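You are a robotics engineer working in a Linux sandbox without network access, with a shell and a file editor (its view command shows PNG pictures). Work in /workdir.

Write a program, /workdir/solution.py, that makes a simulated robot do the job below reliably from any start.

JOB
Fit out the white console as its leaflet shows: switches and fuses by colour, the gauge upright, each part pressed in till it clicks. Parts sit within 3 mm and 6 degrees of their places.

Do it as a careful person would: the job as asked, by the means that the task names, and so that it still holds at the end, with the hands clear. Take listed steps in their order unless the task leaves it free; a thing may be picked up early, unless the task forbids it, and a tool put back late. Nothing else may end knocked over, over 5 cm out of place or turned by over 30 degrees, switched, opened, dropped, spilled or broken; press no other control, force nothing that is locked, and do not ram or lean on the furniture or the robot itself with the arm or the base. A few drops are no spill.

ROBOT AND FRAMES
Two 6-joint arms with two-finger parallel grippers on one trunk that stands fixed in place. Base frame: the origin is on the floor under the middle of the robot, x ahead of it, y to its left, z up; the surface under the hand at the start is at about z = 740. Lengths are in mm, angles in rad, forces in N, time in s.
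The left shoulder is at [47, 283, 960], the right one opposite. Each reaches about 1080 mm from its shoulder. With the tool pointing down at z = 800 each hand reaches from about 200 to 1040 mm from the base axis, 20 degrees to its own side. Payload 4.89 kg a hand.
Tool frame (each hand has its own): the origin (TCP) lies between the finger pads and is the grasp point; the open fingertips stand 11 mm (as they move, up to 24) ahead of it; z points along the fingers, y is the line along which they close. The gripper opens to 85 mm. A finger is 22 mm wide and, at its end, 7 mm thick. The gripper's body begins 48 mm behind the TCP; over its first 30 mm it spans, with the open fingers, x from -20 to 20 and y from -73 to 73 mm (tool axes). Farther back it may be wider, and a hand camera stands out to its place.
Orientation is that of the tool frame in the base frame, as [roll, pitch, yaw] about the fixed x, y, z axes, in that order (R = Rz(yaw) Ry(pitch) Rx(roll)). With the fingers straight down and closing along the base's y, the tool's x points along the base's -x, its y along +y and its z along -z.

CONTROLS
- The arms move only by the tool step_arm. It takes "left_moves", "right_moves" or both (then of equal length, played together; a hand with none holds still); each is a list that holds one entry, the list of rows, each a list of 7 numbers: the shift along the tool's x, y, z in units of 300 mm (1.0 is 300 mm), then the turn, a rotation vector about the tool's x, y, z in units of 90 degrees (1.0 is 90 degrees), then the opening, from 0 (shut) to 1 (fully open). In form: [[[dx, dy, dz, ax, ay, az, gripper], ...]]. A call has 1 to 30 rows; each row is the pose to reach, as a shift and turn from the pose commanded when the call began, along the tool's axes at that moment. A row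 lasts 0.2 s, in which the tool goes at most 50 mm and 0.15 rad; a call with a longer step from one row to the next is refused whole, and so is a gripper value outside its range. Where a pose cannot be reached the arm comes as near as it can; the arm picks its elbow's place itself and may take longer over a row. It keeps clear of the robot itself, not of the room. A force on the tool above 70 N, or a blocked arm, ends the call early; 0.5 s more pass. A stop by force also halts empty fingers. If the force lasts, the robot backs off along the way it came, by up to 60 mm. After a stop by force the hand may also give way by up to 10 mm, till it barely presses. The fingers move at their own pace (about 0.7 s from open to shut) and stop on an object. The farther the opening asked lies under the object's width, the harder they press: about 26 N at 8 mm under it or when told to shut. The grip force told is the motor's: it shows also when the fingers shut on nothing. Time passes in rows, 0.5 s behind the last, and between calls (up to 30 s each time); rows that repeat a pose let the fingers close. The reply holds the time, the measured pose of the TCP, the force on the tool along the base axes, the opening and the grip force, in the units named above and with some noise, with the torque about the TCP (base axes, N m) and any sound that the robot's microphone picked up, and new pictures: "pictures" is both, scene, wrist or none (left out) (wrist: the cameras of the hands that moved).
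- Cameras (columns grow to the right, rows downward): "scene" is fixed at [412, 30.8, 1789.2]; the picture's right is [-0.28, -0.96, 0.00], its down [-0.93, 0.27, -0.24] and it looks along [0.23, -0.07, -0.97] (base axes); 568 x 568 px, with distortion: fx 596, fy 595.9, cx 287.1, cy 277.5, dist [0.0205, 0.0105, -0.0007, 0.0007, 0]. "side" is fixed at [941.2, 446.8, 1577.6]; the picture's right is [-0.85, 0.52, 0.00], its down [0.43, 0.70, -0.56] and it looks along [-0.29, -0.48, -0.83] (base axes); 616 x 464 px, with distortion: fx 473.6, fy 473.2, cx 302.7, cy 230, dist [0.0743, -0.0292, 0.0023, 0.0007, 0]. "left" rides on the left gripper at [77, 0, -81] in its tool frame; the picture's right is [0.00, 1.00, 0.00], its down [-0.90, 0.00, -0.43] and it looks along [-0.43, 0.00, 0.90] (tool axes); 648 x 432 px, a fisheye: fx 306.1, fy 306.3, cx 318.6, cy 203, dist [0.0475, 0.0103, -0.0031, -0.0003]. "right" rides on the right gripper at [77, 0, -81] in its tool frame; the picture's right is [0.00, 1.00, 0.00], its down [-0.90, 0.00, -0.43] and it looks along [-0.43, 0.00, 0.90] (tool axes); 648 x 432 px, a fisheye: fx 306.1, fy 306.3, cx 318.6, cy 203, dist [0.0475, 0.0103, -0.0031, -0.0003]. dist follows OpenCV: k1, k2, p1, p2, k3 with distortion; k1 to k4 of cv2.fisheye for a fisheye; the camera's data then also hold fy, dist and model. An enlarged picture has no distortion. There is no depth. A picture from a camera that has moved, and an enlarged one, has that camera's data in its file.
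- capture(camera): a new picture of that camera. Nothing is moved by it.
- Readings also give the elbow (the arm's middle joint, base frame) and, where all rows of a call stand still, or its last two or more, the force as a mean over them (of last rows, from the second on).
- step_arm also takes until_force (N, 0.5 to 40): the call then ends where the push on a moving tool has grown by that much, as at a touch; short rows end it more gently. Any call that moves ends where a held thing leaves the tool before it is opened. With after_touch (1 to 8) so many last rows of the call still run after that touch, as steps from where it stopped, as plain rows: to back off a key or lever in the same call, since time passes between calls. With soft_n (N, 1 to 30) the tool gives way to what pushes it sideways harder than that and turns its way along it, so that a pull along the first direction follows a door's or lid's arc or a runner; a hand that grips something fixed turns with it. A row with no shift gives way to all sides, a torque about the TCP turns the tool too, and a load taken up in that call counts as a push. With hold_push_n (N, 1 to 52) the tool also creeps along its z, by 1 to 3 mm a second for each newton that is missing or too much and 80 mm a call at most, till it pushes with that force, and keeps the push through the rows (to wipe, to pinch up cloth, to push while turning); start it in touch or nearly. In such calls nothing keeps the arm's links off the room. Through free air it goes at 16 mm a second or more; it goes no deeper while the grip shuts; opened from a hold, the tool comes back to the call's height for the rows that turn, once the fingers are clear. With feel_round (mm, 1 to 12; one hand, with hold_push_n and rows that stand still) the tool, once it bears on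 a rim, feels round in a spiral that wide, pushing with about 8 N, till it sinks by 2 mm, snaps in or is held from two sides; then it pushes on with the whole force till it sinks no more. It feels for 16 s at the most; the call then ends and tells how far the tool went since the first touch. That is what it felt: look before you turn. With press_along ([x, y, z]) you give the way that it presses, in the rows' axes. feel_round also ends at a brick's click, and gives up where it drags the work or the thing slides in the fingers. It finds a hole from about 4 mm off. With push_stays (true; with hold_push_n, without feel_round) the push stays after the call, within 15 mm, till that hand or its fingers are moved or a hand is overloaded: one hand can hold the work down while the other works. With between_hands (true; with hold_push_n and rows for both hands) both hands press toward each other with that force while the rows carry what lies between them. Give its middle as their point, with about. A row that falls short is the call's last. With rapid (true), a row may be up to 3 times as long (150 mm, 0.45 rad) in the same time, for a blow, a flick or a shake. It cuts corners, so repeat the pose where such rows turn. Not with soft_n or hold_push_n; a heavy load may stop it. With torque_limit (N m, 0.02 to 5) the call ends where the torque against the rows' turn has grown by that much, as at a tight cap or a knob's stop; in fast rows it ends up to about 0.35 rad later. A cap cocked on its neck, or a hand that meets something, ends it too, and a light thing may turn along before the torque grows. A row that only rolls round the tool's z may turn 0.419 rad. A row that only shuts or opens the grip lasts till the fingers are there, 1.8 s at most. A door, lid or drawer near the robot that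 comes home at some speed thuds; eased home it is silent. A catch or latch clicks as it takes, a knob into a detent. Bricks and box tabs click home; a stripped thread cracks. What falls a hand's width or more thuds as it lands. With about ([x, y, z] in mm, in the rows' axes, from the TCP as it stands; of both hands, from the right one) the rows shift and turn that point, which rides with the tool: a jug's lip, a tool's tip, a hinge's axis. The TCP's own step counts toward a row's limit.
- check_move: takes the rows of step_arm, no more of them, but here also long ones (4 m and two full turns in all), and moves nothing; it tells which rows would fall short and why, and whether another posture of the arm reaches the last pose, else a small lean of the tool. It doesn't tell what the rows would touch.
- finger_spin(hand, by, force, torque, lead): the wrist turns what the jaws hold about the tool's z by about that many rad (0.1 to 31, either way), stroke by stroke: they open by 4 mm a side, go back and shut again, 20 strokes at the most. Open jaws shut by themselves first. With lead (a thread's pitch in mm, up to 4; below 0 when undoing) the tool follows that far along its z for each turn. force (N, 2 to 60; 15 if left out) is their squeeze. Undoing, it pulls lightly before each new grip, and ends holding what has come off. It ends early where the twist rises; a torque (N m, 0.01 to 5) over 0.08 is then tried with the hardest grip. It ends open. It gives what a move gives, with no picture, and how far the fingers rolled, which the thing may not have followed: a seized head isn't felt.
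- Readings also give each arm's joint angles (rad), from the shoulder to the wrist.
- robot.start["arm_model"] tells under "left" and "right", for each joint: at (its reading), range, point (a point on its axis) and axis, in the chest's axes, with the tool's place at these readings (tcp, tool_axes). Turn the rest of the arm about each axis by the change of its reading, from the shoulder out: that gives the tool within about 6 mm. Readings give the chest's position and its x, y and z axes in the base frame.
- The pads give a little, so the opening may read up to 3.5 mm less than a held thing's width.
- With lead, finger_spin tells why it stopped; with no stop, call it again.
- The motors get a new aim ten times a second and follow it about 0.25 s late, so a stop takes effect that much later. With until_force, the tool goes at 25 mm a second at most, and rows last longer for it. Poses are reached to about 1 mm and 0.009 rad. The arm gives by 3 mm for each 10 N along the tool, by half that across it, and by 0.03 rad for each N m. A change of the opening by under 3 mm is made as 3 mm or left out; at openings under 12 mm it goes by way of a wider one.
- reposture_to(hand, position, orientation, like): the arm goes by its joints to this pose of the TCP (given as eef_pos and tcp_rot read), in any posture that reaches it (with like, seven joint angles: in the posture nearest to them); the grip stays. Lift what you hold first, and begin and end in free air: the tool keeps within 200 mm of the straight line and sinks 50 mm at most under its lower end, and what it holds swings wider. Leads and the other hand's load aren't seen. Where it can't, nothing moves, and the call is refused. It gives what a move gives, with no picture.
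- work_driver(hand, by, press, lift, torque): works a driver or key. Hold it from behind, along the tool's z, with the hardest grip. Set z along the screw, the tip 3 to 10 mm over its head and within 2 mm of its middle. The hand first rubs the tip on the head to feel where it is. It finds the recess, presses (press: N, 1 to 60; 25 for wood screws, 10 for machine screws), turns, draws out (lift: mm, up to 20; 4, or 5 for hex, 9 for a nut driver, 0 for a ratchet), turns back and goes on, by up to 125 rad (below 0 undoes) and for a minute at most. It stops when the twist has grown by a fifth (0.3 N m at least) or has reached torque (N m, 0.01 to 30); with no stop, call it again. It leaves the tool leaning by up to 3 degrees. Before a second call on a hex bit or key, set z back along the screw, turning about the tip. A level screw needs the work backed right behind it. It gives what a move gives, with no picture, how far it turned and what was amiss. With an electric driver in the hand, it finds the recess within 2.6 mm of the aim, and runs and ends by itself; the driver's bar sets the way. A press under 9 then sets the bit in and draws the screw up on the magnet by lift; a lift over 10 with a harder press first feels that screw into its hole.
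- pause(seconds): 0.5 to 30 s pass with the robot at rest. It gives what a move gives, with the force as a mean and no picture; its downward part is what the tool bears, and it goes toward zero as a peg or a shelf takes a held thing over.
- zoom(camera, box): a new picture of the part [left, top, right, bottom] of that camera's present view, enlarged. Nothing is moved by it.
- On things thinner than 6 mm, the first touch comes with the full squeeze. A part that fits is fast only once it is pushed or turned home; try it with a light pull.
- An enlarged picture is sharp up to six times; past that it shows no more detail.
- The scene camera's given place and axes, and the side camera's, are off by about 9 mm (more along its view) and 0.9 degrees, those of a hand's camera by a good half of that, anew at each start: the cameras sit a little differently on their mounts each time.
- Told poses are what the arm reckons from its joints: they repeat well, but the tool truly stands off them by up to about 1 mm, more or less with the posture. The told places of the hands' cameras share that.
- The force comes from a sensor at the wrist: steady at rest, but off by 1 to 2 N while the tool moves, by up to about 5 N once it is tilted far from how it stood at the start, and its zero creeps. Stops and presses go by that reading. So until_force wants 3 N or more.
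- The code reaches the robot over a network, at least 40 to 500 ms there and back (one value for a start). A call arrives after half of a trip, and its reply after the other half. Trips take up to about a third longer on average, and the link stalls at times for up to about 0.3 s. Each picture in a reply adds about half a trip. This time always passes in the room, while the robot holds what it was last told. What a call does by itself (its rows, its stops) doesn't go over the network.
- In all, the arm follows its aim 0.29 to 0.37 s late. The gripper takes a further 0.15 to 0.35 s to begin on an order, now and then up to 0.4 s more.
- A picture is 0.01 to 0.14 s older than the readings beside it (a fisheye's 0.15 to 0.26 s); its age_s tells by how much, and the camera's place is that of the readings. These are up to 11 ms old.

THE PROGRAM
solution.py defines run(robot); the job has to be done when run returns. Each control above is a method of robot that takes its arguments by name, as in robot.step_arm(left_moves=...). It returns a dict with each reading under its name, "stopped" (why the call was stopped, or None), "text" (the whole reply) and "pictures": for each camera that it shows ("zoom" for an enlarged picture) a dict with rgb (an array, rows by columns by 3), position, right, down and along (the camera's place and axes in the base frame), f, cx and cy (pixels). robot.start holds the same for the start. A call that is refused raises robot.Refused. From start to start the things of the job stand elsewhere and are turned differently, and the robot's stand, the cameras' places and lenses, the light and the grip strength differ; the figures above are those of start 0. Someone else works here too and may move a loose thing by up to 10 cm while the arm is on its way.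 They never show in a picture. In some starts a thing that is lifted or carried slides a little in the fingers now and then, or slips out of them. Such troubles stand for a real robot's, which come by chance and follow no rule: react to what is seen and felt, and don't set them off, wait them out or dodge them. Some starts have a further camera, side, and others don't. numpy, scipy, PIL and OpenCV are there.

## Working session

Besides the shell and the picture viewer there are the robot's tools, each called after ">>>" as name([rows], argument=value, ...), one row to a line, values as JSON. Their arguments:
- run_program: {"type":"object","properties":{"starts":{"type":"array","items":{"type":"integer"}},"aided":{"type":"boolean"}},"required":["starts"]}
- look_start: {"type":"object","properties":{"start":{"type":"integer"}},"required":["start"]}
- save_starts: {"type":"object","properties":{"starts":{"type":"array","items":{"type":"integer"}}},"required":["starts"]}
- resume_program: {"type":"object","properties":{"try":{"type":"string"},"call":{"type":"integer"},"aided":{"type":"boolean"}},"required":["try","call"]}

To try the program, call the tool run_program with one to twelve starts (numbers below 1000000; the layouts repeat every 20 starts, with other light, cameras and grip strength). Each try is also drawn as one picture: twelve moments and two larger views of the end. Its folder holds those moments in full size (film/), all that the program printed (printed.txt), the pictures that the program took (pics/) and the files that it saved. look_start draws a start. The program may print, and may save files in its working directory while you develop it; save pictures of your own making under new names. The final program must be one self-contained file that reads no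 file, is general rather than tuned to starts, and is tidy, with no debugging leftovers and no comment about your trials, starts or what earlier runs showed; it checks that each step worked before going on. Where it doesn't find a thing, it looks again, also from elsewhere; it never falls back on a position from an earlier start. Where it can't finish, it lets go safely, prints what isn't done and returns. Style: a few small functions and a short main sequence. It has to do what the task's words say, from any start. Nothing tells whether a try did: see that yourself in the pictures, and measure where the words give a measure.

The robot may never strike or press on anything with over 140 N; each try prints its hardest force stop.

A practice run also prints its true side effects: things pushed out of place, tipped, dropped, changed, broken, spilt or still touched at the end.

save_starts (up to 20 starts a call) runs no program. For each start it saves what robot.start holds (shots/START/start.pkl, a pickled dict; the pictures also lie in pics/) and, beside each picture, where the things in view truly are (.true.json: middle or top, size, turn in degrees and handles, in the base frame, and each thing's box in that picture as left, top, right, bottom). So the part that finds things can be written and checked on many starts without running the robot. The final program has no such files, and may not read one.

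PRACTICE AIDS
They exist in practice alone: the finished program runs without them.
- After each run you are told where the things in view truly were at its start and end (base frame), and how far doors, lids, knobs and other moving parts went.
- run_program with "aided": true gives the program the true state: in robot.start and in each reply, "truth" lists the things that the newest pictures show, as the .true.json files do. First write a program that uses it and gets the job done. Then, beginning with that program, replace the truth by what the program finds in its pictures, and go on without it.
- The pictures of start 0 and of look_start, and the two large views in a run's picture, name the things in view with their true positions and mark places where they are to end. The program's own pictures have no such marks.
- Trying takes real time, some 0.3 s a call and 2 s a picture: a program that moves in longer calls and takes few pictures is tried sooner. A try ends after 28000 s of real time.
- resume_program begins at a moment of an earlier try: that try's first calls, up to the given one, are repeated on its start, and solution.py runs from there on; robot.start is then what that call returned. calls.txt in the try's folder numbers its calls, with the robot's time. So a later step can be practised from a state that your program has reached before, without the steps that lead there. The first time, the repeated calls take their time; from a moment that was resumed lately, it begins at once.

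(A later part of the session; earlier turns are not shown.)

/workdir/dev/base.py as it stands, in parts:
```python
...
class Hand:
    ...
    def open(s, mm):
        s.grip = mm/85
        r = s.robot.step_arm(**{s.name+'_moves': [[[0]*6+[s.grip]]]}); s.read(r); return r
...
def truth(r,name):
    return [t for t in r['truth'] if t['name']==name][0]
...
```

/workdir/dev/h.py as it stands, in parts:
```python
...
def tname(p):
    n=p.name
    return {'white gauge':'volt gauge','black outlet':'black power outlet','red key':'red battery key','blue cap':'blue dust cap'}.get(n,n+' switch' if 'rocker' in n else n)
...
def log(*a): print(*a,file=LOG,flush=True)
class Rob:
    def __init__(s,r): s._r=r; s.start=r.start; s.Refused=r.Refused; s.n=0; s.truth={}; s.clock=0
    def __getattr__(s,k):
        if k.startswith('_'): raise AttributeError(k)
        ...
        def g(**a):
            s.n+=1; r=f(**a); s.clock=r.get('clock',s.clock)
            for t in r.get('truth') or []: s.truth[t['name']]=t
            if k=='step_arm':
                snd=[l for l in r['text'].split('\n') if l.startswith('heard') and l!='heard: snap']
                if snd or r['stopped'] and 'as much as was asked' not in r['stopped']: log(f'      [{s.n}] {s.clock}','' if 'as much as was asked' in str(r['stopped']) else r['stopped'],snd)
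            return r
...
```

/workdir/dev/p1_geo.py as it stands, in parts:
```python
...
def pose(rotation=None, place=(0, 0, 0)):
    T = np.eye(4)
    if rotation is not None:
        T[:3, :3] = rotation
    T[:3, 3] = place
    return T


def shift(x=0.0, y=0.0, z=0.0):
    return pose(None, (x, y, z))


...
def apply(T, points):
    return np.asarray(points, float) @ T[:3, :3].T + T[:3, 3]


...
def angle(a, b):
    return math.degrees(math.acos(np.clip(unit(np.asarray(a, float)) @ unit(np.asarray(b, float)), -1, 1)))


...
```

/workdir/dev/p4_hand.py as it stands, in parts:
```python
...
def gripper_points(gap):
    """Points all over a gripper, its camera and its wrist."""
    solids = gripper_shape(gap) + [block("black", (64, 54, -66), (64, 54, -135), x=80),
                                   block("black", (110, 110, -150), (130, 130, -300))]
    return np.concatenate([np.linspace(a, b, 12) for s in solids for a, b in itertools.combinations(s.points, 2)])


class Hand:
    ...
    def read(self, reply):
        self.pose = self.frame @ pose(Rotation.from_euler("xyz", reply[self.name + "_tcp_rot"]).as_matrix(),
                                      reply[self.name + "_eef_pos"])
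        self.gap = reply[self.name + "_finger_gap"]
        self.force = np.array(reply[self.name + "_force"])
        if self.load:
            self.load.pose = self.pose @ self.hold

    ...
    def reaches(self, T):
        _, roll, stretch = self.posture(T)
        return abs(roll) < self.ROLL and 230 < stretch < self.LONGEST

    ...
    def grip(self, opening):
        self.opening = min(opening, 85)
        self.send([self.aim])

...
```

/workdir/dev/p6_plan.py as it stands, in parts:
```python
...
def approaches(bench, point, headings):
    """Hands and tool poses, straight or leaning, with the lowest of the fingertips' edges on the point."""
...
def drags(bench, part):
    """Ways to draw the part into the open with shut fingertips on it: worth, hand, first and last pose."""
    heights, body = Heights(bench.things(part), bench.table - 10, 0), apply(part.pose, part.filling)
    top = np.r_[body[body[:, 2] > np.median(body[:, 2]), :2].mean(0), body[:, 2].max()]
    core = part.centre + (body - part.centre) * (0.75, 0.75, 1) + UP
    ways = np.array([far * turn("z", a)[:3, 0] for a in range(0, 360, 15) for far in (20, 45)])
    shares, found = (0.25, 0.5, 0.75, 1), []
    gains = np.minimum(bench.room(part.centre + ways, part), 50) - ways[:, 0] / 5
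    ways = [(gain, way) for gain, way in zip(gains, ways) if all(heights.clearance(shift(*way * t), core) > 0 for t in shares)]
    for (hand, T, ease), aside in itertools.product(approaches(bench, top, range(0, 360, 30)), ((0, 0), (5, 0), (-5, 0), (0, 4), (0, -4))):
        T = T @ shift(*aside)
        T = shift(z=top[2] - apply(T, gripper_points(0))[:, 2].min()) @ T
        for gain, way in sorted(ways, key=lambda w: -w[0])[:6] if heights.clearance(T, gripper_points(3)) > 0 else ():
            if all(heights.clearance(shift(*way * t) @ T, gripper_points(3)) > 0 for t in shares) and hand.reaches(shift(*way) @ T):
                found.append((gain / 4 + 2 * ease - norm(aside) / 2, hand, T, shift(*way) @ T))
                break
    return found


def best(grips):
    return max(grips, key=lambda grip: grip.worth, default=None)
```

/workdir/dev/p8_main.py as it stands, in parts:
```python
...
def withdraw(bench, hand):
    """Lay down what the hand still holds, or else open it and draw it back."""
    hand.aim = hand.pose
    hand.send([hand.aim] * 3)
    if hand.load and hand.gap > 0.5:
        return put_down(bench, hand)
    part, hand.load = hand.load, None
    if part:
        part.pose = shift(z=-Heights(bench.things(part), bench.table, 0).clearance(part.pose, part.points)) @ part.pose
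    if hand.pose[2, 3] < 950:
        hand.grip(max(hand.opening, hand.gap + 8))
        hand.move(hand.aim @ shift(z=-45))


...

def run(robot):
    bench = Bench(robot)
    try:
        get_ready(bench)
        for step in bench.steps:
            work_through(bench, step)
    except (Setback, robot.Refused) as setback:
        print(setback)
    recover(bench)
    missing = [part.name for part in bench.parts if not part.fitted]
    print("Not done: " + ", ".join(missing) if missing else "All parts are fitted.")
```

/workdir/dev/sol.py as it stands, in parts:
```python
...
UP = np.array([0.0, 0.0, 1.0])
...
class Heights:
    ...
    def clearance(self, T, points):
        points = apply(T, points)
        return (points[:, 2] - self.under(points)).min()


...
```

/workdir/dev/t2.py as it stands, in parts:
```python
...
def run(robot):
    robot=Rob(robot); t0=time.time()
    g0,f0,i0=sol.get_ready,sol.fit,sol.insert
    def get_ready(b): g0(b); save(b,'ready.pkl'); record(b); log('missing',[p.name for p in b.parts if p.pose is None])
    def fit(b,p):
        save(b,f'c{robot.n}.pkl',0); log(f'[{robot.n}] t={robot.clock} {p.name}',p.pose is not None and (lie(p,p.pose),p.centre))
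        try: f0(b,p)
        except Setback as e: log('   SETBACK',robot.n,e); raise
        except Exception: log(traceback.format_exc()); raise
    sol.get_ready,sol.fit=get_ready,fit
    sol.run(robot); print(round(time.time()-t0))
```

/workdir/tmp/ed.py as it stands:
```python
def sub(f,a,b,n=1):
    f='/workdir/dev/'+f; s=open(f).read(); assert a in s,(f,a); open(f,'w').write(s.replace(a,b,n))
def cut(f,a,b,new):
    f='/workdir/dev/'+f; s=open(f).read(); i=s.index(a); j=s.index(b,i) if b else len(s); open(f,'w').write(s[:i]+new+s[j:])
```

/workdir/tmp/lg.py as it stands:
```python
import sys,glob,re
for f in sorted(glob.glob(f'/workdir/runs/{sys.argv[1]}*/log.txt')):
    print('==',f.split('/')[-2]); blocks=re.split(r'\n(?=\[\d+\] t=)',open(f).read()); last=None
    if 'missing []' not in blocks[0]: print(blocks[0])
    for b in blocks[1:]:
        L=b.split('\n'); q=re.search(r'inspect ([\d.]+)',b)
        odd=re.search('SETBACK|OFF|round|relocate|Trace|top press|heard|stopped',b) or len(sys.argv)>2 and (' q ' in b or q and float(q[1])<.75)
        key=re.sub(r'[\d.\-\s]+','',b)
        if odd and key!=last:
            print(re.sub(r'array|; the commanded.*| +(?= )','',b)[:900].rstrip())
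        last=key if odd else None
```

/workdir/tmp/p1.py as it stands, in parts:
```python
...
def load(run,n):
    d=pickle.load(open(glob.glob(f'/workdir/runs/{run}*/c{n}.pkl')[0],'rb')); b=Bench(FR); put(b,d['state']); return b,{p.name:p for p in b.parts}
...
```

```bash
cd /workdir/tmp; python - <<'E'
from ed import *
cut('p6_plan.py',"    ways = [(gain, way) for gain, way in zip","def best(",'''    ways = [(gain, way) for gain, way in zip(gains, ways) if all(heights.clearance(shift(*way * t), core) > 0 for t in shares)]
    ways, tips = sorted(ways, key=lambda w: -w[0])[:8], gripper_points(1)
    touches = [(2 * ease - math.hypot(x, y) / 2, hand, T @ shift(x, y)) for x in (0, 4, -4, 8, -8) for y in (0, 3, -3, 6, -6)
               for hand, T, ease in approaches(bench, top, range(0, 360, 30))]
    for ease, hand, T in sorted(touches, key=lambda t: -t[0]):
        T = shift(z=top[2] - apply(T, tips)[:, 2].min()) @ T
        for gain, way in ways if len(found) < 40 and heights.clearance(T, tips) > 0 else ():
            if all(heights.clearance(shift(*way * t) @ T, tips) > 0 for t in shares) and hand.reaches(shift(*way) @ T):
                found.append((gain / 4 + ease, hand, T, shift(*way) @ T))
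                break
    return found


''')
sub('p6_plan.py',"""    touches = [(2 * ease - math.hypot(x, y) / 2, hand, T @ shift(x, y)) for x in (0, 4, -4, 8, -8) for y in (0, 3, -3, 6, -6)
               for hand, T, ease in approaches(bench, top, range(0, 360, 30))]
""","""    touches = [(2 * ease - math.hypot(x, y) / 2, hand, T @ shift(x, y))
               for hand, T, ease in approaches(bench, top, range(0, 360, 30))
               for x in (0, 4, -4, 8, -8) for y in (0, 3, -3, 6, -6)]
""")
sub('p8_main.py',"""    if hand.pose[2, 3] < 950:
        hand.grip(max(hand.opening, hand.gap + 8))
""","""    if hand.opening == 0 and hand.gap > 0.5:
        hand.grip(hand.gap + 8)
    if hand.pose[2, 3] < 950:
""")
sub('h.py',"            s.n+=1; r=f(**a);","""            s.n+=1; side=next((x for x in('left','right') if x+'_moves' in a),None); H=side and s.bench and s.bench.hands[side=='right']
            if H and H.load and len(a)==1 and len(a[side+'_moves'][0])>4 and s.rng.random()<s.drop:
                rows=a[side+'_moves'][0]; i=s.rng.integers(0,len(rows)-2); rows=[list(x) for x in rows[:i+4]]
                for x in rows[i:]: x[6]=(H.gap+9)/85
                f(**{side+'_moves':[rows]}); s.n+=1; r=dict(f(**{side+'_moves':[[[0]*7]]})); r['stopped']='the held thing left the tool'
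                log('   DROP',H.load.name,r[side+'_eef_pos']); return r
            r=f(**a);""")
sub('h.py',"s.clock=0\n","s.clock=0; s.bench=None; s.drop=0; s.rng=np.random.default_rng()\n")
sub('t2.py',"def get_ready(b): g0(b);","def get_ready(b): robot.bench=b; robot.drop=DROP; g0(b);")
sub('t2.py',"def run(robot):","DROP=0\ndef run(robot):")
sub('t2.py',"    sol.get_ready,sol.fit=","""    n0=sol.inspect
    def inspect(b,hand,p):
        try: n0(b,hand,p)
        finally:
            t=robot.truth.get(tname(p))
            if t and (p.pose is None or norm(p.centre-t['centre'])>3 or abs(angle(p.pose[:3,2],UP)-t['tilt'])>6): log('   WRONG',robot.n,p.pose is not None and (p.centre,round(angle(p.pose[:3,2],UP))),'true',t['centre'],t['tilt'],t['yaw'])
    sol.inspect=inspect
    sol.get_ready,sol.fit=""")
s=open('lg.py').read().replace("'SETBACK|","'SETBACK|WRONG|DROP|drag|");open('lg.py','w').write(s)
E
../dev/build.sh; python p1.py | head -6; cp ../dev/t2.py ../solution.py
```

```text
purple fuse lying [827.17 292.25 741.95] fit None | lift 0 None 0.1s
     drag 14 left [ 0.1   0.18 -0.98] [43.47 11.65  0.  ] 0.8s
blue fuse lying [988.76 376.42 741.96] fit None | lift 0 None 0.2s
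     drag 40 left [ 0.07 -0.2  -0.98] [-38.97  22.5    0.  ] 0.7s
red fuse lying [942.93 382.36 741.95] fit None | lift 16 ('left', np.float64(19.0), np.float64(4.2), array([ 0.2 , -0.04, -0.98]), np.float64(27.00000045119406)) 0.2s
     drag 40 left [ 0.  0. -1.] [-43.47  11.65   0.  ] 0.5s
```

>>> run_program(starts=[35,38,23,32,31,34], aided=true)

```text
start 35: the program ran to its end; ended at 1641 s after 703 calls; force stops 0; side effects: none; picture: runs/013_start35/film.png
truly, at the start (base frame, mm): green rocker switch middle [744.0, 333.0, 752.0], turned 30.0 degrees; white rocker switch middle [555.0, 278.0, 752.0], turned 30.0 degrees; red rocker switch middle [610.0, 403.0, 752.0], turned -149.0 degrees; blue rocker switch middle [706.0, 431.0, 752.0], turned 65.0 degrees; yellow rocker switch middle [566.0, 492.0, 752.0], turned -12.0 degrees; red fuse middle [943.0, 382.0, 742.0], turned 79.0 degrees; purple fuse middle [827.0, 292.0, 742.0], turned -89.0 degrees; blue fuse middle [989.0, 377.0, 742.0], turned -110.0 degrees; yellow fuse middle [906.0, 459.0, 742.0], turned -48.0 degrees; green fuse middle [872.0, 346.0, 742.0], turned -111.0 degrees; volt gauge middle [684.0, -72.0, 755.0], turned -146.0 degrees; black power outlet middle [886.0, 38.0, 756.0], turned 149.0 degrees; blue dust cap middle [896.0, -132.0, 750.0], turned -6.0 degrees; orange horn button middle [590.0, 174.0, 757.0], turned -31.0 degrees; grey battery switch middle [824.0, -119.0, 763.0], turned -9.0 degrees; red battery key middle [751.0, -80.0, 748.0], turned 21.0 degrees
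truly, at the end (base frame, mm): green rocker switch middle [684.0, 234.0, 777.0], turned 90.0 degrees; white rocker switch middle [685.0, 197.0, 777.0], turned -90.0 degrees; red rocker switch middle [685.0, 160.0, 777.0], turned -90.0 degrees; blue rocker switch middle [685.0, 123.0, 777.0], turned -90.0 degrees; yellow rocker switch middle [685.0, 86.0, 777.0], turned -90.0 degrees; red fuse middle [739.0, 234.0, 779.0], turned 90.0 degrees; purple fuse middle [740.0, 197.0, 779.0], turned -90.0 degrees; blue fuse middle [740.0, 160.0, 779.0], turned 90.0 degrees; yellow fuse middle [740.0, 123.0, 779.0], turned -90.0 degrees; green fuse middle [740.0, 86.0, 779.0], turned 90.0 degrees; volt gauge middle [787.0, 225.0, 776.0], turned -92.0 degrees; black power outlet middle [788.0, 160.0, 776.0], turned 155.0 degrees; blue dust cap middle [788.0, 160.0, 794.0], turned 30.0 degrees; orange horn button middle [788.0, 95.0, 778.0], turned -50.0 degrees; grey battery switch middle [724.0, 33.0, 782.0], turned 7.0 degrees; red battery key middle [724.0, 33.0, 810.0], turned 90.0 degrees
yellow fuse: it has shifted in the fingers
purple fuse: it has slipped out of the fingers
purple fuse: it is not where it was seen
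blue fuse: it has slipped out of the fingers
blue fuse: it is not where it was seen
All parts are fitted.
1202

start 38: the program ran to its end; ended at 1073 s after 479 calls; force stops 0; side effects: none; picture: runs/013_start38/film.png
truly, at the start (base frame, mm): green rocker switch middle [734.0, 191.0, 752.0], turned 157.0 degrees; white rocker switch middle [581.0, 141.0, 752.0], turned 71.0 degrees; red rocker switch middle [733.0, 298.0, 752.0], turned -88.0 degrees; blue rocker switch middle [624.0, 214.0, 757.0], turned -72.0 degrees; yellow rocker switch middle [674.0, 303.0, 752.0], turned -95.0 degrees; red fuse middle [810.0, 295.0, 762.0], turned -90.0 degrees; purple fuse middle [847.0, 85.0, 749.0], turned 86.0 degrees; blue fuse middle [769.0, 257.0, 742.0], turned 96.0 degrees; yellow fuse middle [783.0, 312.0, 745.0], turned -89.0 degrees; green fuse middle [911.0, 210.0, 742.0], turned 26.0 degrees; volt gauge middle [810.0, -239.0, 755.0], turned -94.0 degrees; black power outlet middle [873.0, -348.0, 756.0], turned -16.0 degrees; blue dust cap middle [765.0, -389.0, 750.0], turned -95.0 degrees; orange horn button middle [724.0, -224.0, 757.0], turned -151.0 degrees; grey battery switch middle [790.0, -320.0, 763.0], turned 14.0 degrees; red battery key middle [594.0, -219.0, 748.0], turned -166.0 degrees
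truly, at the end (base frame, mm): green rocker switch middle [684.0, 84.0, 777.0], turned -90.0 degrees; white rocker switch middle [685.0, 47.0, 777.0], turned -90.0 degrees; red rocker switch middle [685.0, 10.0, 777.0], turned -90.0 degrees; blue rocker switch middle [685.0, -27.0, 777.0], turned -90.0 degrees; yellow rocker switch middle [685.0, -64.0, 777.0], turned -90.0 degrees; red fuse middle [739.0, 84.0, 779.0], turned 90.0 degrees; purple fuse middle [740.0, 47.0, 779.0], turned -90.0 degrees; blue fuse middle [740.0, 10.0, 779.0], turned 90.0 degrees; yellow fuse middle [740.0, -27.0, 779.0], turned 90.0 degrees; green fuse middle [740.0, -64.0, 779.0], turned 90.0 degrees; volt gauge middle [787.0, 75.0, 776.0], turned -90.0 degrees; black power outlet middle [788.0, 10.0, 776.0], turned 4.0 degrees; blue dust cap middle [788.0, 10.0, 794.0], turned -79.0 degrees; orange horn button middle [788.0, -55.0, 778.0], turned -141.0 degrees; grey battery switch middle [724.0, -117.0, 782.0], turned 28.0 degrees; red battery key middle [724.0, -117.0, 810.0], turned 90.0 degrees
All parts are fitted.
870

start 23: the program ran to its end; ended at 1129 s after 505 calls; force stops 0; side effects: none; picture: runs/013_start23/film.png
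truly, at the start (base frame, mm): green rocker switch middle [634.0, 318.0, 752.0], turned 154.0 degrees; white rocker switch middle [428.0, 205.0, 752.0], turned 89.0 degrees; red rocker switch middle [631.0, 415.0, 752.0], turned -134.0 degrees; blue rocker switch middle [464.0, 400.0, 752.0], turned 94.0 degrees; yellow rocker switch middle [551.0, 367.0, 752.0], turned 178.0 degrees; red fuse middle [793.0, 405.0, 742.0], turned -100.0 degrees; purple fuse middle [797.0, 210.0, 742.0], turned -132.0 degrees; blue fuse middle [703.0, 449.0, 762.0], turned -93.0 degrees; yellow fuse middle [682.0, 502.0, 747.0], turned -133.0 degrees; green fuse middle [769.0, 302.0, 742.0], turned 8.0 degrees; volt gauge middle [755.0, -121.0, 755.0], turned -73.0 degrees; black power outlet middle [674.0, -157.0, 756.0], turned -146.0 degrees; blue dust cap middle [442.0, 29.0, 750.0], turned 21.0 degrees; orange horn button middle [431.0, -105.0, 757.0], turned -8.0 degrees; grey battery switch middle [805.0, -213.0, 763.0], turned -77.0 degrees; red battery key middle [485.0, -170.0, 748.0], turned -77.0 degrees
truly, at the end (base frame, mm): green rocker switch middle [584.0, 234.0, 777.0], turned -90.0 degrees; white rocker switch middle [584.0, 197.0, 777.0], turned -90.0 degrees; red rocker switch middle [584.0, 160.0, 777.0], turned -90.0 degrees; blue rocker switch middle [584.0, 123.0, 777.0], turned -90.0 degrees; yellow rocker switch middle [584.0, 86.0, 777.0], turned -90.0 degrees; red fuse middle [639.0, 234.0, 779.0], turned 90.0 degrees; purple fuse middle [639.0, 197.0, 779.0], turned 90.0 degrees; blue fuse middle [639.0, 160.0, 779.0], turned 90.0 degrees; yellow fuse middle [639.0, 123.0, 779.0], turned 90.0 degrees; green fuse middle [639.0, 86.0, 779.0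], turned 90.0 degrees; volt gauge middle [687.0, 225.0, 776.0], turned -89.0 degrees; black power outlet middle [687.0, 160.0, 776.0], turned -127.0 degrees; blue dust cap middle [687.0, 160.0, 794.0], turned 35.0 degrees; orange horn button middle [687.0, 95.0, 778.0], turned -6.0 degrees; grey battery switch middle [623.0, 33.0, 782.0], turned -47.0 degrees; red battery key middle [623.0, 33.0, 810.0], turned 90.0 degrees
yellow fuse: it is not where it was seen
All parts are fitted.
902

start 32: the program ran to its end; ended at 1175 s after 547 calls; force stops 0; side effects: none; picture: runs/013_start32/film.png
truly, at the start (base frame, mm): green rocker switch middle [688.0, 214.0, 757.0], turned -90.0 degrees; white rocker switch middle [496.0, 93.0, 752.0], turned 23.0 degrees; red rocker switch middle [639.0, 287.0, 752.0], turned 115.0 degrees; blue rocker switch middle [602.0, 202.0, 752.0], turned -92.0 degrees; yellow rocker switch middle [511.0, 250.0, 752.0], turned 58.0 degrees; red fuse middle [699.0, 316.0, 742.0], turned 150.0 degrees; purple fuse middle [823.0, 22.0, 742.0], turned 7.0 degrees; blue fuse middle [794.0, 248.0, 749.0], turned 108.0 degrees; yellow fuse middle [898.0, 257.0, 742.0], turned 74.0 degrees; green fuse middle [802.0, 204.0, 742.0], turned 17.0 degrees; volt gauge middle [819.0, -209.0, 755.0], turned 84.0 degrees; black power outlet middle [752.0, -400.0, 756.0], turned -67.0 degrees; blue dust cap middle [462.0, -82.0, 750.0], turned -129.0 degrees; orange horn button middle [497.0, -197.0, 757.0], turned 104.0 degrees; grey battery switch middle [811.0, -299.0, 763.0], turned -109.0 degrees; red battery key middle [526.0, -80.0, 748.0], turned -30.0 degrees
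truly, at the end (base frame, mm): green rocker switch middle [634.0, 84.0, 777.0], turned -90.0 degrees; white rocker switch middle [635.0, 47.0, 777.0], turned -90.0 degrees; red rocker switch middle [635.0, 10.0, 777.0], turned -90.0 degrees; blue rocker switch middle [635.0, -27.0, 777.0], turned -90.0 degrees; yellow rocker switch middle [635.0, -64.0, 777.0], turned -90.0 degrees; red fuse middle [689.0, 84.0, 779.0], turned 90.0 degrees; purple fuse middle [690.0, 47.0, 779.0], turned 90.0 degrees; blue fuse middle [690.0, 10.0, 779.0], turned -90.0 degrees; yellow fuse middle [690.0, -27.0, 779.0], turned 90.0 degrees; green fuse middle [690.0, -64.0, 779.0], turned -90.0 degrees; volt gauge middle [737.0, 75.0, 776.0], turned -90.0 degrees; black power outlet middle [738.0, 10.0, 776.0], turned -34.0 degrees; blue dust cap middle [738.0, 10.0, 794.0], turned -130.0 degrees; orange horn button middle [738.0, -55.0, 778.0], turned 98.0 degrees; grey battery switch middle [674.0, -117.0, 782.0], turned -93.0 degrees; red battery key middle [674.0, -117.0, 810.0], turned 90.0 degrees
purple fuse: the fingers stopped at 0.0 mm instead of 18.6 mm
yellow fuse: it has shifted in the fingers
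yellow fuse: it has shifted in the fingers
All parts are fitted.
954

start 31: the program ran to its end; ended at 1110 s after 505 calls; force stops 0; side effects: none; picture: runs/013_start31/film.png
truly, at the start (base frame, mm): green rocker switch middle [731.0, 247.0, 757.0], turned -94.0 degrees; white rocker switch middle [534.0, 158.0, 752.0], turned 17.0 degrees; red rocker switch middle [621.0, 235.0, 757.0], turned -115.0 degrees; blue rocker switch middle [681.0, 330.0, 752.0], turned 170.0 degrees; yellow rocker switch middle [532.0, 277.0, 752.0], turned 148.0 degrees; red fuse middle [978.0, 346.0, 742.0], turned 80.0 degrees; purple fuse middle [855.0, 194.0, 742.0], turned 4.0 degrees; blue fuse middle [832.0, 284.0, 748.0], turned -69.0 degrees; yellow fuse middle [677.0, 259.0, 742.0], turned 145.0 degrees; green fuse middle [878.0, 291.0, 742.0], turned -26.0 degrees; volt gauge middle [833.0, -263.0, 755.0], turned 180.0 degrees; black power outlet middle [647.0, -208.0, 756.0], turned 169.0 degrees; blue dust cap middle [570.0, -59.0, 750.0], turned 122.0 degrees; orange horn button middle [903.0, -251.0, 757.0], turned 119.0 degrees; grey battery switch middle [692.0, -376.0, 763.0], turned 155.0 degrees; red battery key middle [544.0, 36.0, 748.0], turned -108.0 degrees
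truly, at the end (base frame, mm): green rocker switch middle [684.0, 133.0, 777.0], turned 90.0 degrees; white rocker switch middle [684.0, 96.0, 777.0], turned -90.0 degrees; red rocker switch middle [684.0, 59.0, 777.0], turned 90.0 degrees; blue rocker switch middle [684.0, 22.0, 777.0], turned -90.0 degrees; yellow rocker switch middle [684.0, -15.0, 777.0], turned -90.0 degrees; red fuse middle [739.0, 134.0, 779.0], turned 90.0 degrees; purple fuse middle [739.0, 97.0, 779.0], turned 90.0 degrees; blue fuse middle [739.0, 60.0, 779.0], turned 91.0 degrees; yellow fuse middle [739.0, 23.0, 779.0], turned 90.0 degrees; green fuse middle [739.0, -14.0, 779.0], turned 90.0 degrees; volt gauge middle [787.0, 125.0, 776.0], turned -89.0 degrees; black power outlet middle [787.0, 60.0, 776.0], turned -164.0 degrees; blue dust cap middle [787.0, 60.0, 794.0], turned 121.0 degrees; orange horn button middle [787.0, -5.0, 778.0], turned 137.0 degrees; grey battery switch middle [723.0, -67.0, 782.0], turned 177.0 degrees; red battery key middle [723.0, -67.0, 810.0], turned 90.0 degrees
yellow fuse: it has shifted in the fingers
green rocker: the fingers stopped at 0.0 mm instead of 39.0 mm
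All parts are fitted.
904

start 34: the program ran to its end; ended at 1021 s after 451 calls; force stops 1, the hardest at 70 N; side effects: none; picture: runs/013_start34/film.png
truly, at the start (base frame, mm): green rocker switch middle [494.0, 164.0, 752.0], turned 66.0 degrees; white rocker switch middle [482.0, -21.0, 752.0], turned 81.0 degrees; red rocker switch middle [613.0, 213.0, 757.0], turned -51.0 degrees; blue rocker switch middle [445.0, 242.0, 752.0], turned -108.0 degrees; yellow rocker switch middle [499.0, 307.0, 752.0], turned -93.0 degrees; red fuse middle [660.0, 332.0, 745.0], turned -99.0 degrees; purple fuse middle [772.0, 117.0, 742.0], turned -56.0 degrees; blue fuse middle [691.0, 267.0, 762.0], turned -88.0 degrees; yellow fuse middle [689.0, 306.0, 762.0], turned -88.0 degrees; green fuse middle [766.0, 221.0, 742.0], turned 26.0 degrees; volt gauge middle [664.0, -233.0, 755.0], turned 89.0 degrees; black power outlet middle [492.0, -202.0, 756.0], turned 133.0 degrees; blue dust cap middle [546.0, -277.0, 750.0], turned -171.0 degrees; orange horn button middle [762.0, -77.0, 757.0], turned 121.0 degrees; grey battery switch middle [795.0, -387.0, 763.0], turned -44.0 degrees; red battery key middle [463.0, -283.0, 748.0], turned 75.0 degrees
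truly, at the end (base frame, mm): green rocker switch middle [585.0, 83.0, 777.0], turned -90.0 degrees; white rocker switch middle [585.0, 46.0, 777.0], turned -90.0 degrees; red rocker switch middle [585.0, 9.0, 777.0], turned -90.0 degrees; blue rocker switch middle [585.0, -28.0, 777.0], turned -90.0 degrees; yellow rocker switch middle [585.0, -65.0, 777.0], turned -90.0 degrees; red fuse middle [640.0, 83.0, 779.0], turned 90.0 degrees; purple fuse middle [640.0, 47.0, 779.0], turned 90.0 degrees; blue fuse middle [640.0, 10.0, 779.0], turned -90.0 degrees; yellow fuse middle [640.0, -27.0, 779.0], turned -90.0 degrees; green fuse middle [640.0, -64.0, 779.0], turned 90.0 degrees; volt gauge middle [688.0, 74.0, 776.0], turned -90.0 degrees; black power outlet middle [688.0, 9.0, 776.0], turned 162.0 degrees; blue dust cap middle [688.0, 9.0, 794.0], turned -139.0 degrees; orange horn button middle [688.0, -56.0, 778.0], turned 116.0 degrees; grey battery switch middle [624.0, -118.0, 782.0], turned -20.0 degrees; red battery key middle [624.0, -118.0, 810.0], turned 90.0 degrees
All parts are fitted.
869
```

```bash
cd /workdir; python tmp/lg.py 013 | cut -c1-140 | head -150
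```

```text
== 013_start23
[78] t=190.1 purple fuse ('lying', ([796.88, 210.42, 742.05]))
 inspect 0.97 2
 relocate lying left 19.0 6.2 [ 0. -0. -1.]
[110] t=266.1 yellow fuse ('lying', ([681.23, 504.11, 742.05]))
 inspect 0.93 2
 drag lying [('left', ([ 0., 0., -1.]), ([-45., 0., 0.]))]
[178] t=406.9 yellow fuse ('lying', ([635.93, 502.34, 747.02]))
 inspect 0.0 2
 WRONG 182 False true [652.0, 568.0, 742.0] 87 -158.0
 SETBACK 182 it is not where it was seen
[186] t=419.3 yellow fuse False
 inspect 0.98 2
 drag lying [('left', ([ 0., 0., -1.]), ([-45., 0., 0.]))]
== 013_start31
[106] t=239.0 blue fuse ('lying', ([832.69, 283.92, 748.97]))
 inspect 0.94 2
 OFF hand_over tool xyz [ 2.24 -0.07 -1.46] tilt -8.3
 [124] q hand_over blue fuse 0.97 [-0.43 2.55 -1.72 -0.01 0. -0.04]
 OFF insert tool xyz [-1.43 -0.71 -0.19] tilt 7.8
 first stop [ 0.65 0.24 11.16] [-0.1 0. -0.8]
 [135] 306.1 stopped in row 3 (right hand): it sank and bears again, or is held from two sides
 round [-1.05 1.24 0.46] stopped in row 3 (right hand): it sank and bears again, or is held from two sides
 press [-0.25 1.44 -0.44] [-3.3 -3.1 23.8] True
[139] t=313.4 yellow fuse ('lying', ([677.14, 258.74, 742.75]))
 inspect 0.97 2
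 [159] q hand_over yellow fuse 0.55 [ 0.18 0.37 -0.12 -0. 0. 0.01]
 [167] q check_hold yellow fuse 0.44 [ 0.33 0.02 -0. 0. -0. -0. ]
 SETBACK 167 it has shifted in the fingers
[220] t=479.7 green rocker ('upright', ([731.1 , 246.88, 757.7 ]))
 inspect 0.94 2
 SETBACK 229 the fingers stopped at 0.0 mm instead of 39.0 mm
[342] t=755.7 green rocker ('upright', ([731.07, 246.41, 757.7 ]))
 inspect 0.92 2
 drag upright [('left', ([ 0., 0., -1.]), ([-45., 0., 0.]))]
[370] t=817.9 white gauge ('upright', ([ 832.8 , -264.62, 756.2 ]))
 inspect 0.85 2
 relocate upright right 37.0 6.6 [ 0. 0. -1.]
== 013_start32
[74] t=177.9 purple fuse ('lying', ([822.53, 22.3 , 742.15]))
 inspect 0.97 2
 SETBACK 83 the fingers stopped at 0.0 mm instead of 18.6 mm
[89] t=209.1 blue fuse ('upset', ([794.76, 249.47, 749.5 ]))
 inspect 0.71 2
 relocate upset left 19.0 4.3 [ 0.39 0.13 -0.91]
[103] t=239.9 yellow fuse ('lying', ([897.94, 258.06, 742.15]))
 inspect 0.92 2
 drag lying [('left', ([ 0., -0., -1.]), ([-43.47, 11.65, 0. ]))]
[144] t=327.8 purple fuse ('lying', ([823.39, 22.03, 742.15]))
 inspect 0.96 2
 drag lying [('left', ([ 0., 0., -1.]), ([-14.14, 14.14, 0. ]))]
[187] t=411.1 yellow fuse ('lying', ([854.45, 269.66, 742.15]))
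 inspect 0.97 2
 [214] q check_hold yellow fuse 0.4 [ 0.09 0. -0.07 0. 0. -0. ]
 SETBACK 214 it has shifted in the fingers
[252] t=541.6 yellow fuse ('upright', ([488.95, -4.72, 749.91]))
 inspect 0.56 2
 [262] q check_hold yellow fuse 0.44 [ 0.13 0.01 -0.05 0. 0. -0. ]
 SETBACK 262 it has shifted in the fingers
[270] t=580.0 yellow fuse ('upright', ([488.76, -5. , 749.81]))
 inspect 0.61 2
 OFF insert tool xyz [ 0.25 -0.33 0.81] tilt 3.8
 [281] q check_hold yellow fuse 0.46 [ 0.49 -0.01 -0.01 -0. 0.01 0. ]
 first stop [-0.22 -0.01 9.82] [-0.3 0.8 1.4]
 press [0.98 0.29 0.22] [-5.3 -3.6 29. ] True
== 013_start34
[44] t=99.1 red fuse ('lying', ([660.43, 332.58, 742.55]))
 inspect 0.93 2
 relocate lying left 19.2 5.3 [-0.21 0.03 -0.98]
[56] t=157.5 purple fuse ('lying', ([772.68, 116.6 , 742.55]))
 inspect 0.98 2
 relocate lying left 19.0 6.1 [ 0. 0. -1.]
[69] t=190.7 blue fuse ('upright', ([691.4 , 266.06, 761.92]))
 inspect 0.94 2
 first stop [ 0.21 -0.41 7.99] [ 0.1 -0.6 -0.8]
 press [ 0.51 -0.81 -1.41] [-3.8 -0.2 22.6] True
 [84] 221.4 stopped in row 1 (left hand): the force on the tool passed its limit at 70 N (the readings are from after the stop)
[85] t=223.0 yellow fuse ('upright', ([689.41, 306.23, 761.93]))
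 inspect 0.97 2
 OFF insert tool xyz [ 0.29 -0.76 -0.47] tilt 3.9
 first stop [ 0.42 -0.12 7.71] [ 0.6 -0.2 0.2]
 press [ 0.82 -0.52 -1.69] [-5.3 1.1 21.8] True
== 013_start35
[44] t=103.0 red fuse ('lying', ([942.75, 382.95, 741.96]))
 inspect 0.96 2
 relocate lying left 19.0 4.2 [ 0. -0. -1.]
[56] t=158.8 purple fuse ('lying', ([827.03, 292.79, 741.96]))
 inspect 0.85 2
 drag lying [('left', ([ 0.1 , 0.18, -0.98]), ([45., 0., 0.]))]
[66] t=185.6 blue fuse ('lying', ([988.77, 377.39, 741.96]))
 inspect 0.97 2
 drag lying [('left', ([ 0.07, -0.2 , -0.98]), ([-38.97, 22.5 , 0. ]))]
[77] t=214.7 yellow fuse ('lying', ([906.24, 460.33, 741.96]))
 inspect 0.97 2
 [100] q check_hold yellow fuse 0.42 [ 0.37 -0. 0.05 -0. 0. 0. ]
 SETBACK 100 it has shifted in the fingers
[107] t=281.3 green fuse ('lying', ([871.71, 346.32, 741.96]))
 inspect 0.97 2
 relocate lying left 19.0 6.0 [ 0. -0. -1.]
[151] t=382.9 purple fuse ('lying', ([871.66, 292.53, 741.95]))
 inspect 0.98 2
 relocate lying left 19.0 6.1 [ 0. 0. -1.]
 [160] 404.3 stopped in row 19 (left hand): the held thing left the tool
 SETBACK 160 it has slipped out of the fingers
[164] t=412.5 blue fuse ('lying', ([950.8 , 396.69, 741.96]))
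 inspect 0.96 2
 drag lying [('left', ([ 0.1 , -0.18, -0.98]), ([-38.97, 22.5 , 0. ]))]
[234] t=567.1 purple fuse ('lying', ([478.62, -6.76, 741.99]))
 inspect 0.01 2
 WRONG 240 False true [411.0, 35.0, 742.0] 87 110.0
 SETBACK 240 it is not where it was seen
[244] t=587.7 blue fuse ('lying', ([946.65, 401.98, 741.96]))
 inspect 0.96 2
 relocate lying left 19.0 5.7 [ 0. -0. -1.]
[301] t=712.0 blue fuse False
 inspect 0.95 2
 [354] 814.5 stopped in row 8 (left hand): the held thing left the tool
 SETBACK 354 it has slipped out of the fingers
[358] t=822.3 blue fuse ('upset', ([550.87, 46.88, 749.43]))
 inspect 0.0 2
 WRONG 362 False true [627.0, -116.0, 742.0] 87 -57.0
 SETBACK 362 it is not where it was seen
[412] t=934.1 green rocker ('lying', ([744.15, 333.05, 751.72]))
 inspect 0.96 2
 OFF insert tool xyz [-0.25 -0.52 3.99] tilt 0.8
 [435] q check_hold green rocker 0.73 [-1.62 0.01 -0.86 0. -0.02 -0. ]
 first stop [0.92 0.03 7.7 ] [ 0.9 1.3 -0.1]
 press [0.32 0.83 2.5 ] [-4.8 -1.7 26.6] True
[442] t=1008.0 white rocker ('lying', ([554.16, 278.9 , 751.72]))
 inspect 0.92 2
 OFF hand_over tool xyz [ 0.36 -0.33 1.19] tilt 2.9
 first stop [ 0.09 -0.01 1.37] [0.3 0.2 0.3]
 press [ 0.39 0.09 -0.13] [-4.8 -4.1 22.6] True
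[569] t=1323.8 white gauge ('upright', ([684.09, -71.64, 755.4 ]))
 inspect 0.87 2
 OFF insert tool xyz [ 0.23 -0.13 3.2 ] tilt -0.2
 [581] q check_hold white gauge 0.8 [ 1.22 -2.03 -0.96 -0.02 -0.01 -0.02]
 first stop [-0.4 0.34 21.46] [ 0.6 0.1 -0.1]
 [584] 1364.7 stopped in row 3 (left hand): it sank and bears again, or is held from two sides
 round [-0.7 -0.46 3.86] stopped in row 3 (left hand): it sank and bears again, or is held from two sides
 press [ 0.2 0.04 -1.84] [-7. 2. 23.4] True
[668] t=1554.1 blue cap ('upright', ([ 895.47, -132.12, 749.55]))
 inspect 0.99 2
 relocate upright right 27.2 6.1 [ 0. 0. -1.]
== 013_start38
[62] t=163.0 purple fuse ('upset', ([847.09, 84.6 , 750. ]))
 inspect 0.68 2
 relocate upset left 19.0 3.1 [ 0.21 -0.02 -0.98]
 [68] q take purple fuse 0.5 [ 0.23 -0.27 0. 0. -0. -0. ]
[75] t=195.7 blue fuse ('lying', ([768.81, 256.43, 742.65]))
```

```bash
cd /workdir; cp dev/sol.py tmp/sol_v1.py; sed -n '78,86p' runs/013_start34/calls.txt; sed -n '225,231p' runs/013_start31/calls.txt; sed -n '79,85p' runs/013_start32/calls.txt; cat > solution.py <<'E'
def run(robot):
    print("\n".join(l for l in robot.start["text"].split("\n") if not l.startswith(("right","chest")) and "joint" not in l and "elbow" not in l)[:700])
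    r=robot.capture(camera="left")
E
```

```text
78 210.8 s step_arm
79 211.0 s zoom
80 212.6 s step_arm
81 215.0 s step_arm
82 218.8 s step_arm
83 219.9 s step_arm
84 221.4 s step_arm
85 223.0 s step_arm
86 225.5 s step_arm
225 489.4 s zoom
226 496.8 s step_arm
227 496.8 s zoom
228 501.4 s step_arm
229 503.2 s step_arm
230 504.5 s step_arm
231 506.0 s step_arm
79 188.2 s zoom
80 192.3 s step_arm
81 192.4 s zoom
82 196.8 s step_arm
83 198.2 s step_arm
84 199.5 s step_arm
85 200.9 s step_arm
```

>>> resume_program(try="013_start34", call=83)

```text
start 34: the program ran to its end; ended at 220 s after 1 calls; force stops 0; side effects: helm fuse2 is still touched; picture: runs/014_start34/film.png
truly, at the start (base frame, mm): green rocker switch middle [494.0, 164.0, 752.0], turned 66.0 degrees; white rocker switch middle [482.0, -21.0, 752.0], turned 81.0 degrees; red rocker switch middle [613.0, 213.0, 757.0], turned -51.0 degrees; blue rocker switch middle [445.0, 242.0, 752.0], turned -108.0 degrees; yellow rocker switch middle [499.0, 307.0, 752.0], turned -93.0 degrees; red fuse middle [660.0, 332.0, 745.0], turned -99.0 degrees; purple fuse middle [772.0, 117.0, 742.0], turned -56.0 degrees; blue fuse middle [691.0, 267.0, 762.0], turned -88.0 degrees; yellow fuse middle [689.0, 306.0, 762.0], turned -88.0 degrees; green fuse middle [766.0, 221.0, 742.0], turned 26.0 degrees; volt gauge middle [664.0, -233.0, 755.0], turned 89.0 degrees; black power outlet middle [492.0, -202.0, 756.0], turned 133.0 degrees; blue dust cap middle [546.0, -277.0, 750.0], turned -171.0 degrees; orange horn button middle [762.0, -77.0, 757.0], turned 121.0 degrees; grey battery switch middle [795.0, -387.0, 763.0], turned -44.0 degrees; red battery key middle [463.0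, -283.0, 748.0], turned 75.0 degrees
truly, at the end (base frame, mm): green rocker switch middle [494.0, 164.0, 752.0], turned 66.0 degrees; white rocker switch middle [482.0, -21.0, 752.0], turned 81.0 degrees; red rocker switch middle [613.0, 213.0, 757.0], turned -51.0 degrees; blue rocker switch middle [445.0, 242.0, 752.0], turned -108.0 degrees; yellow rocker switch middle [499.0, 307.0, 752.0], turned -93.0 degrees; red fuse middle [429.0, -115.0, 742.0], turned 180.0 degrees; purple fuse middle [369.0, -17.0, 742.0], turned -179.0 degrees; blue fuse middle [639.0, 10.0, 778.0], turned -90.0 degrees; yellow fuse middle [689.0, 306.0, 762.0], turned -88.0 degrees; green fuse middle [766.0, 221.0, 742.0], turned 26.0 degrees; volt gauge middle [664.0, -233.0, 755.0], turned 89.0 degrees; black power outlet middle [492.0, -202.0, 756.0], turned 133.0 degrees; blue dust cap middle [546.0, -277.0, 750.0], turned -171.0 degrees; orange horn button middle [762.0, -77.0, 757.0], turned 121.0 degrees; grey battery switch middle [795.0, -387.0, 763.0], turned -44.0 degrees; red battery key middle [463.0, -283.0, 748.0], turned 75.0 degrees
clock: 219.9
left_eef_pos: [639.5, 9.4, 805.2]
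left_tcp_rot: [-3.141, 0.002, 1.569]
left_force: [-0.3, -2.9, 2.4]
left_wrist_torque: [-0.06, 0.0, -0.01]
left_finger_gap: 5.1
left_grasp_force: 26.2
```

```bash
cd /workdir && wc -l dev/*.py && ls runs | tail -20
```

```text
   105 dev/base.py
    38 dev/e1.py
    46 dev/e2.py
    20 dev/e3.py
    30 dev/e4.py
    73 dev/h.py
    13 dev/p0_head.py
   129 dev/p1_geo.py
   145 dev/p2_parts.py
   176 dev/p3_view.py
   214 dev/p3x_find.py
   167 dev/p4_hand.py
   181 dev/p5_bench.py
   131 dev/p6_plan.py
   213 dev/p7_handle.py
   112 dev/p8_main.py
     5 dev/p9_log.py
  1486 dev/sol.py
   491 dev/sol_old.py
    19 dev/t1.py
    22 dev/t2.py
  3816 total
007_start31
007_start32
007_start34
007_start35
007_start37
007_start38
008_start20
009_start20
010_start20
011_start20
012_start21
012_start35
012_start38
013_start23
013_start31
013_start32
013_start34
013_start35
013_start38
014_start34
```

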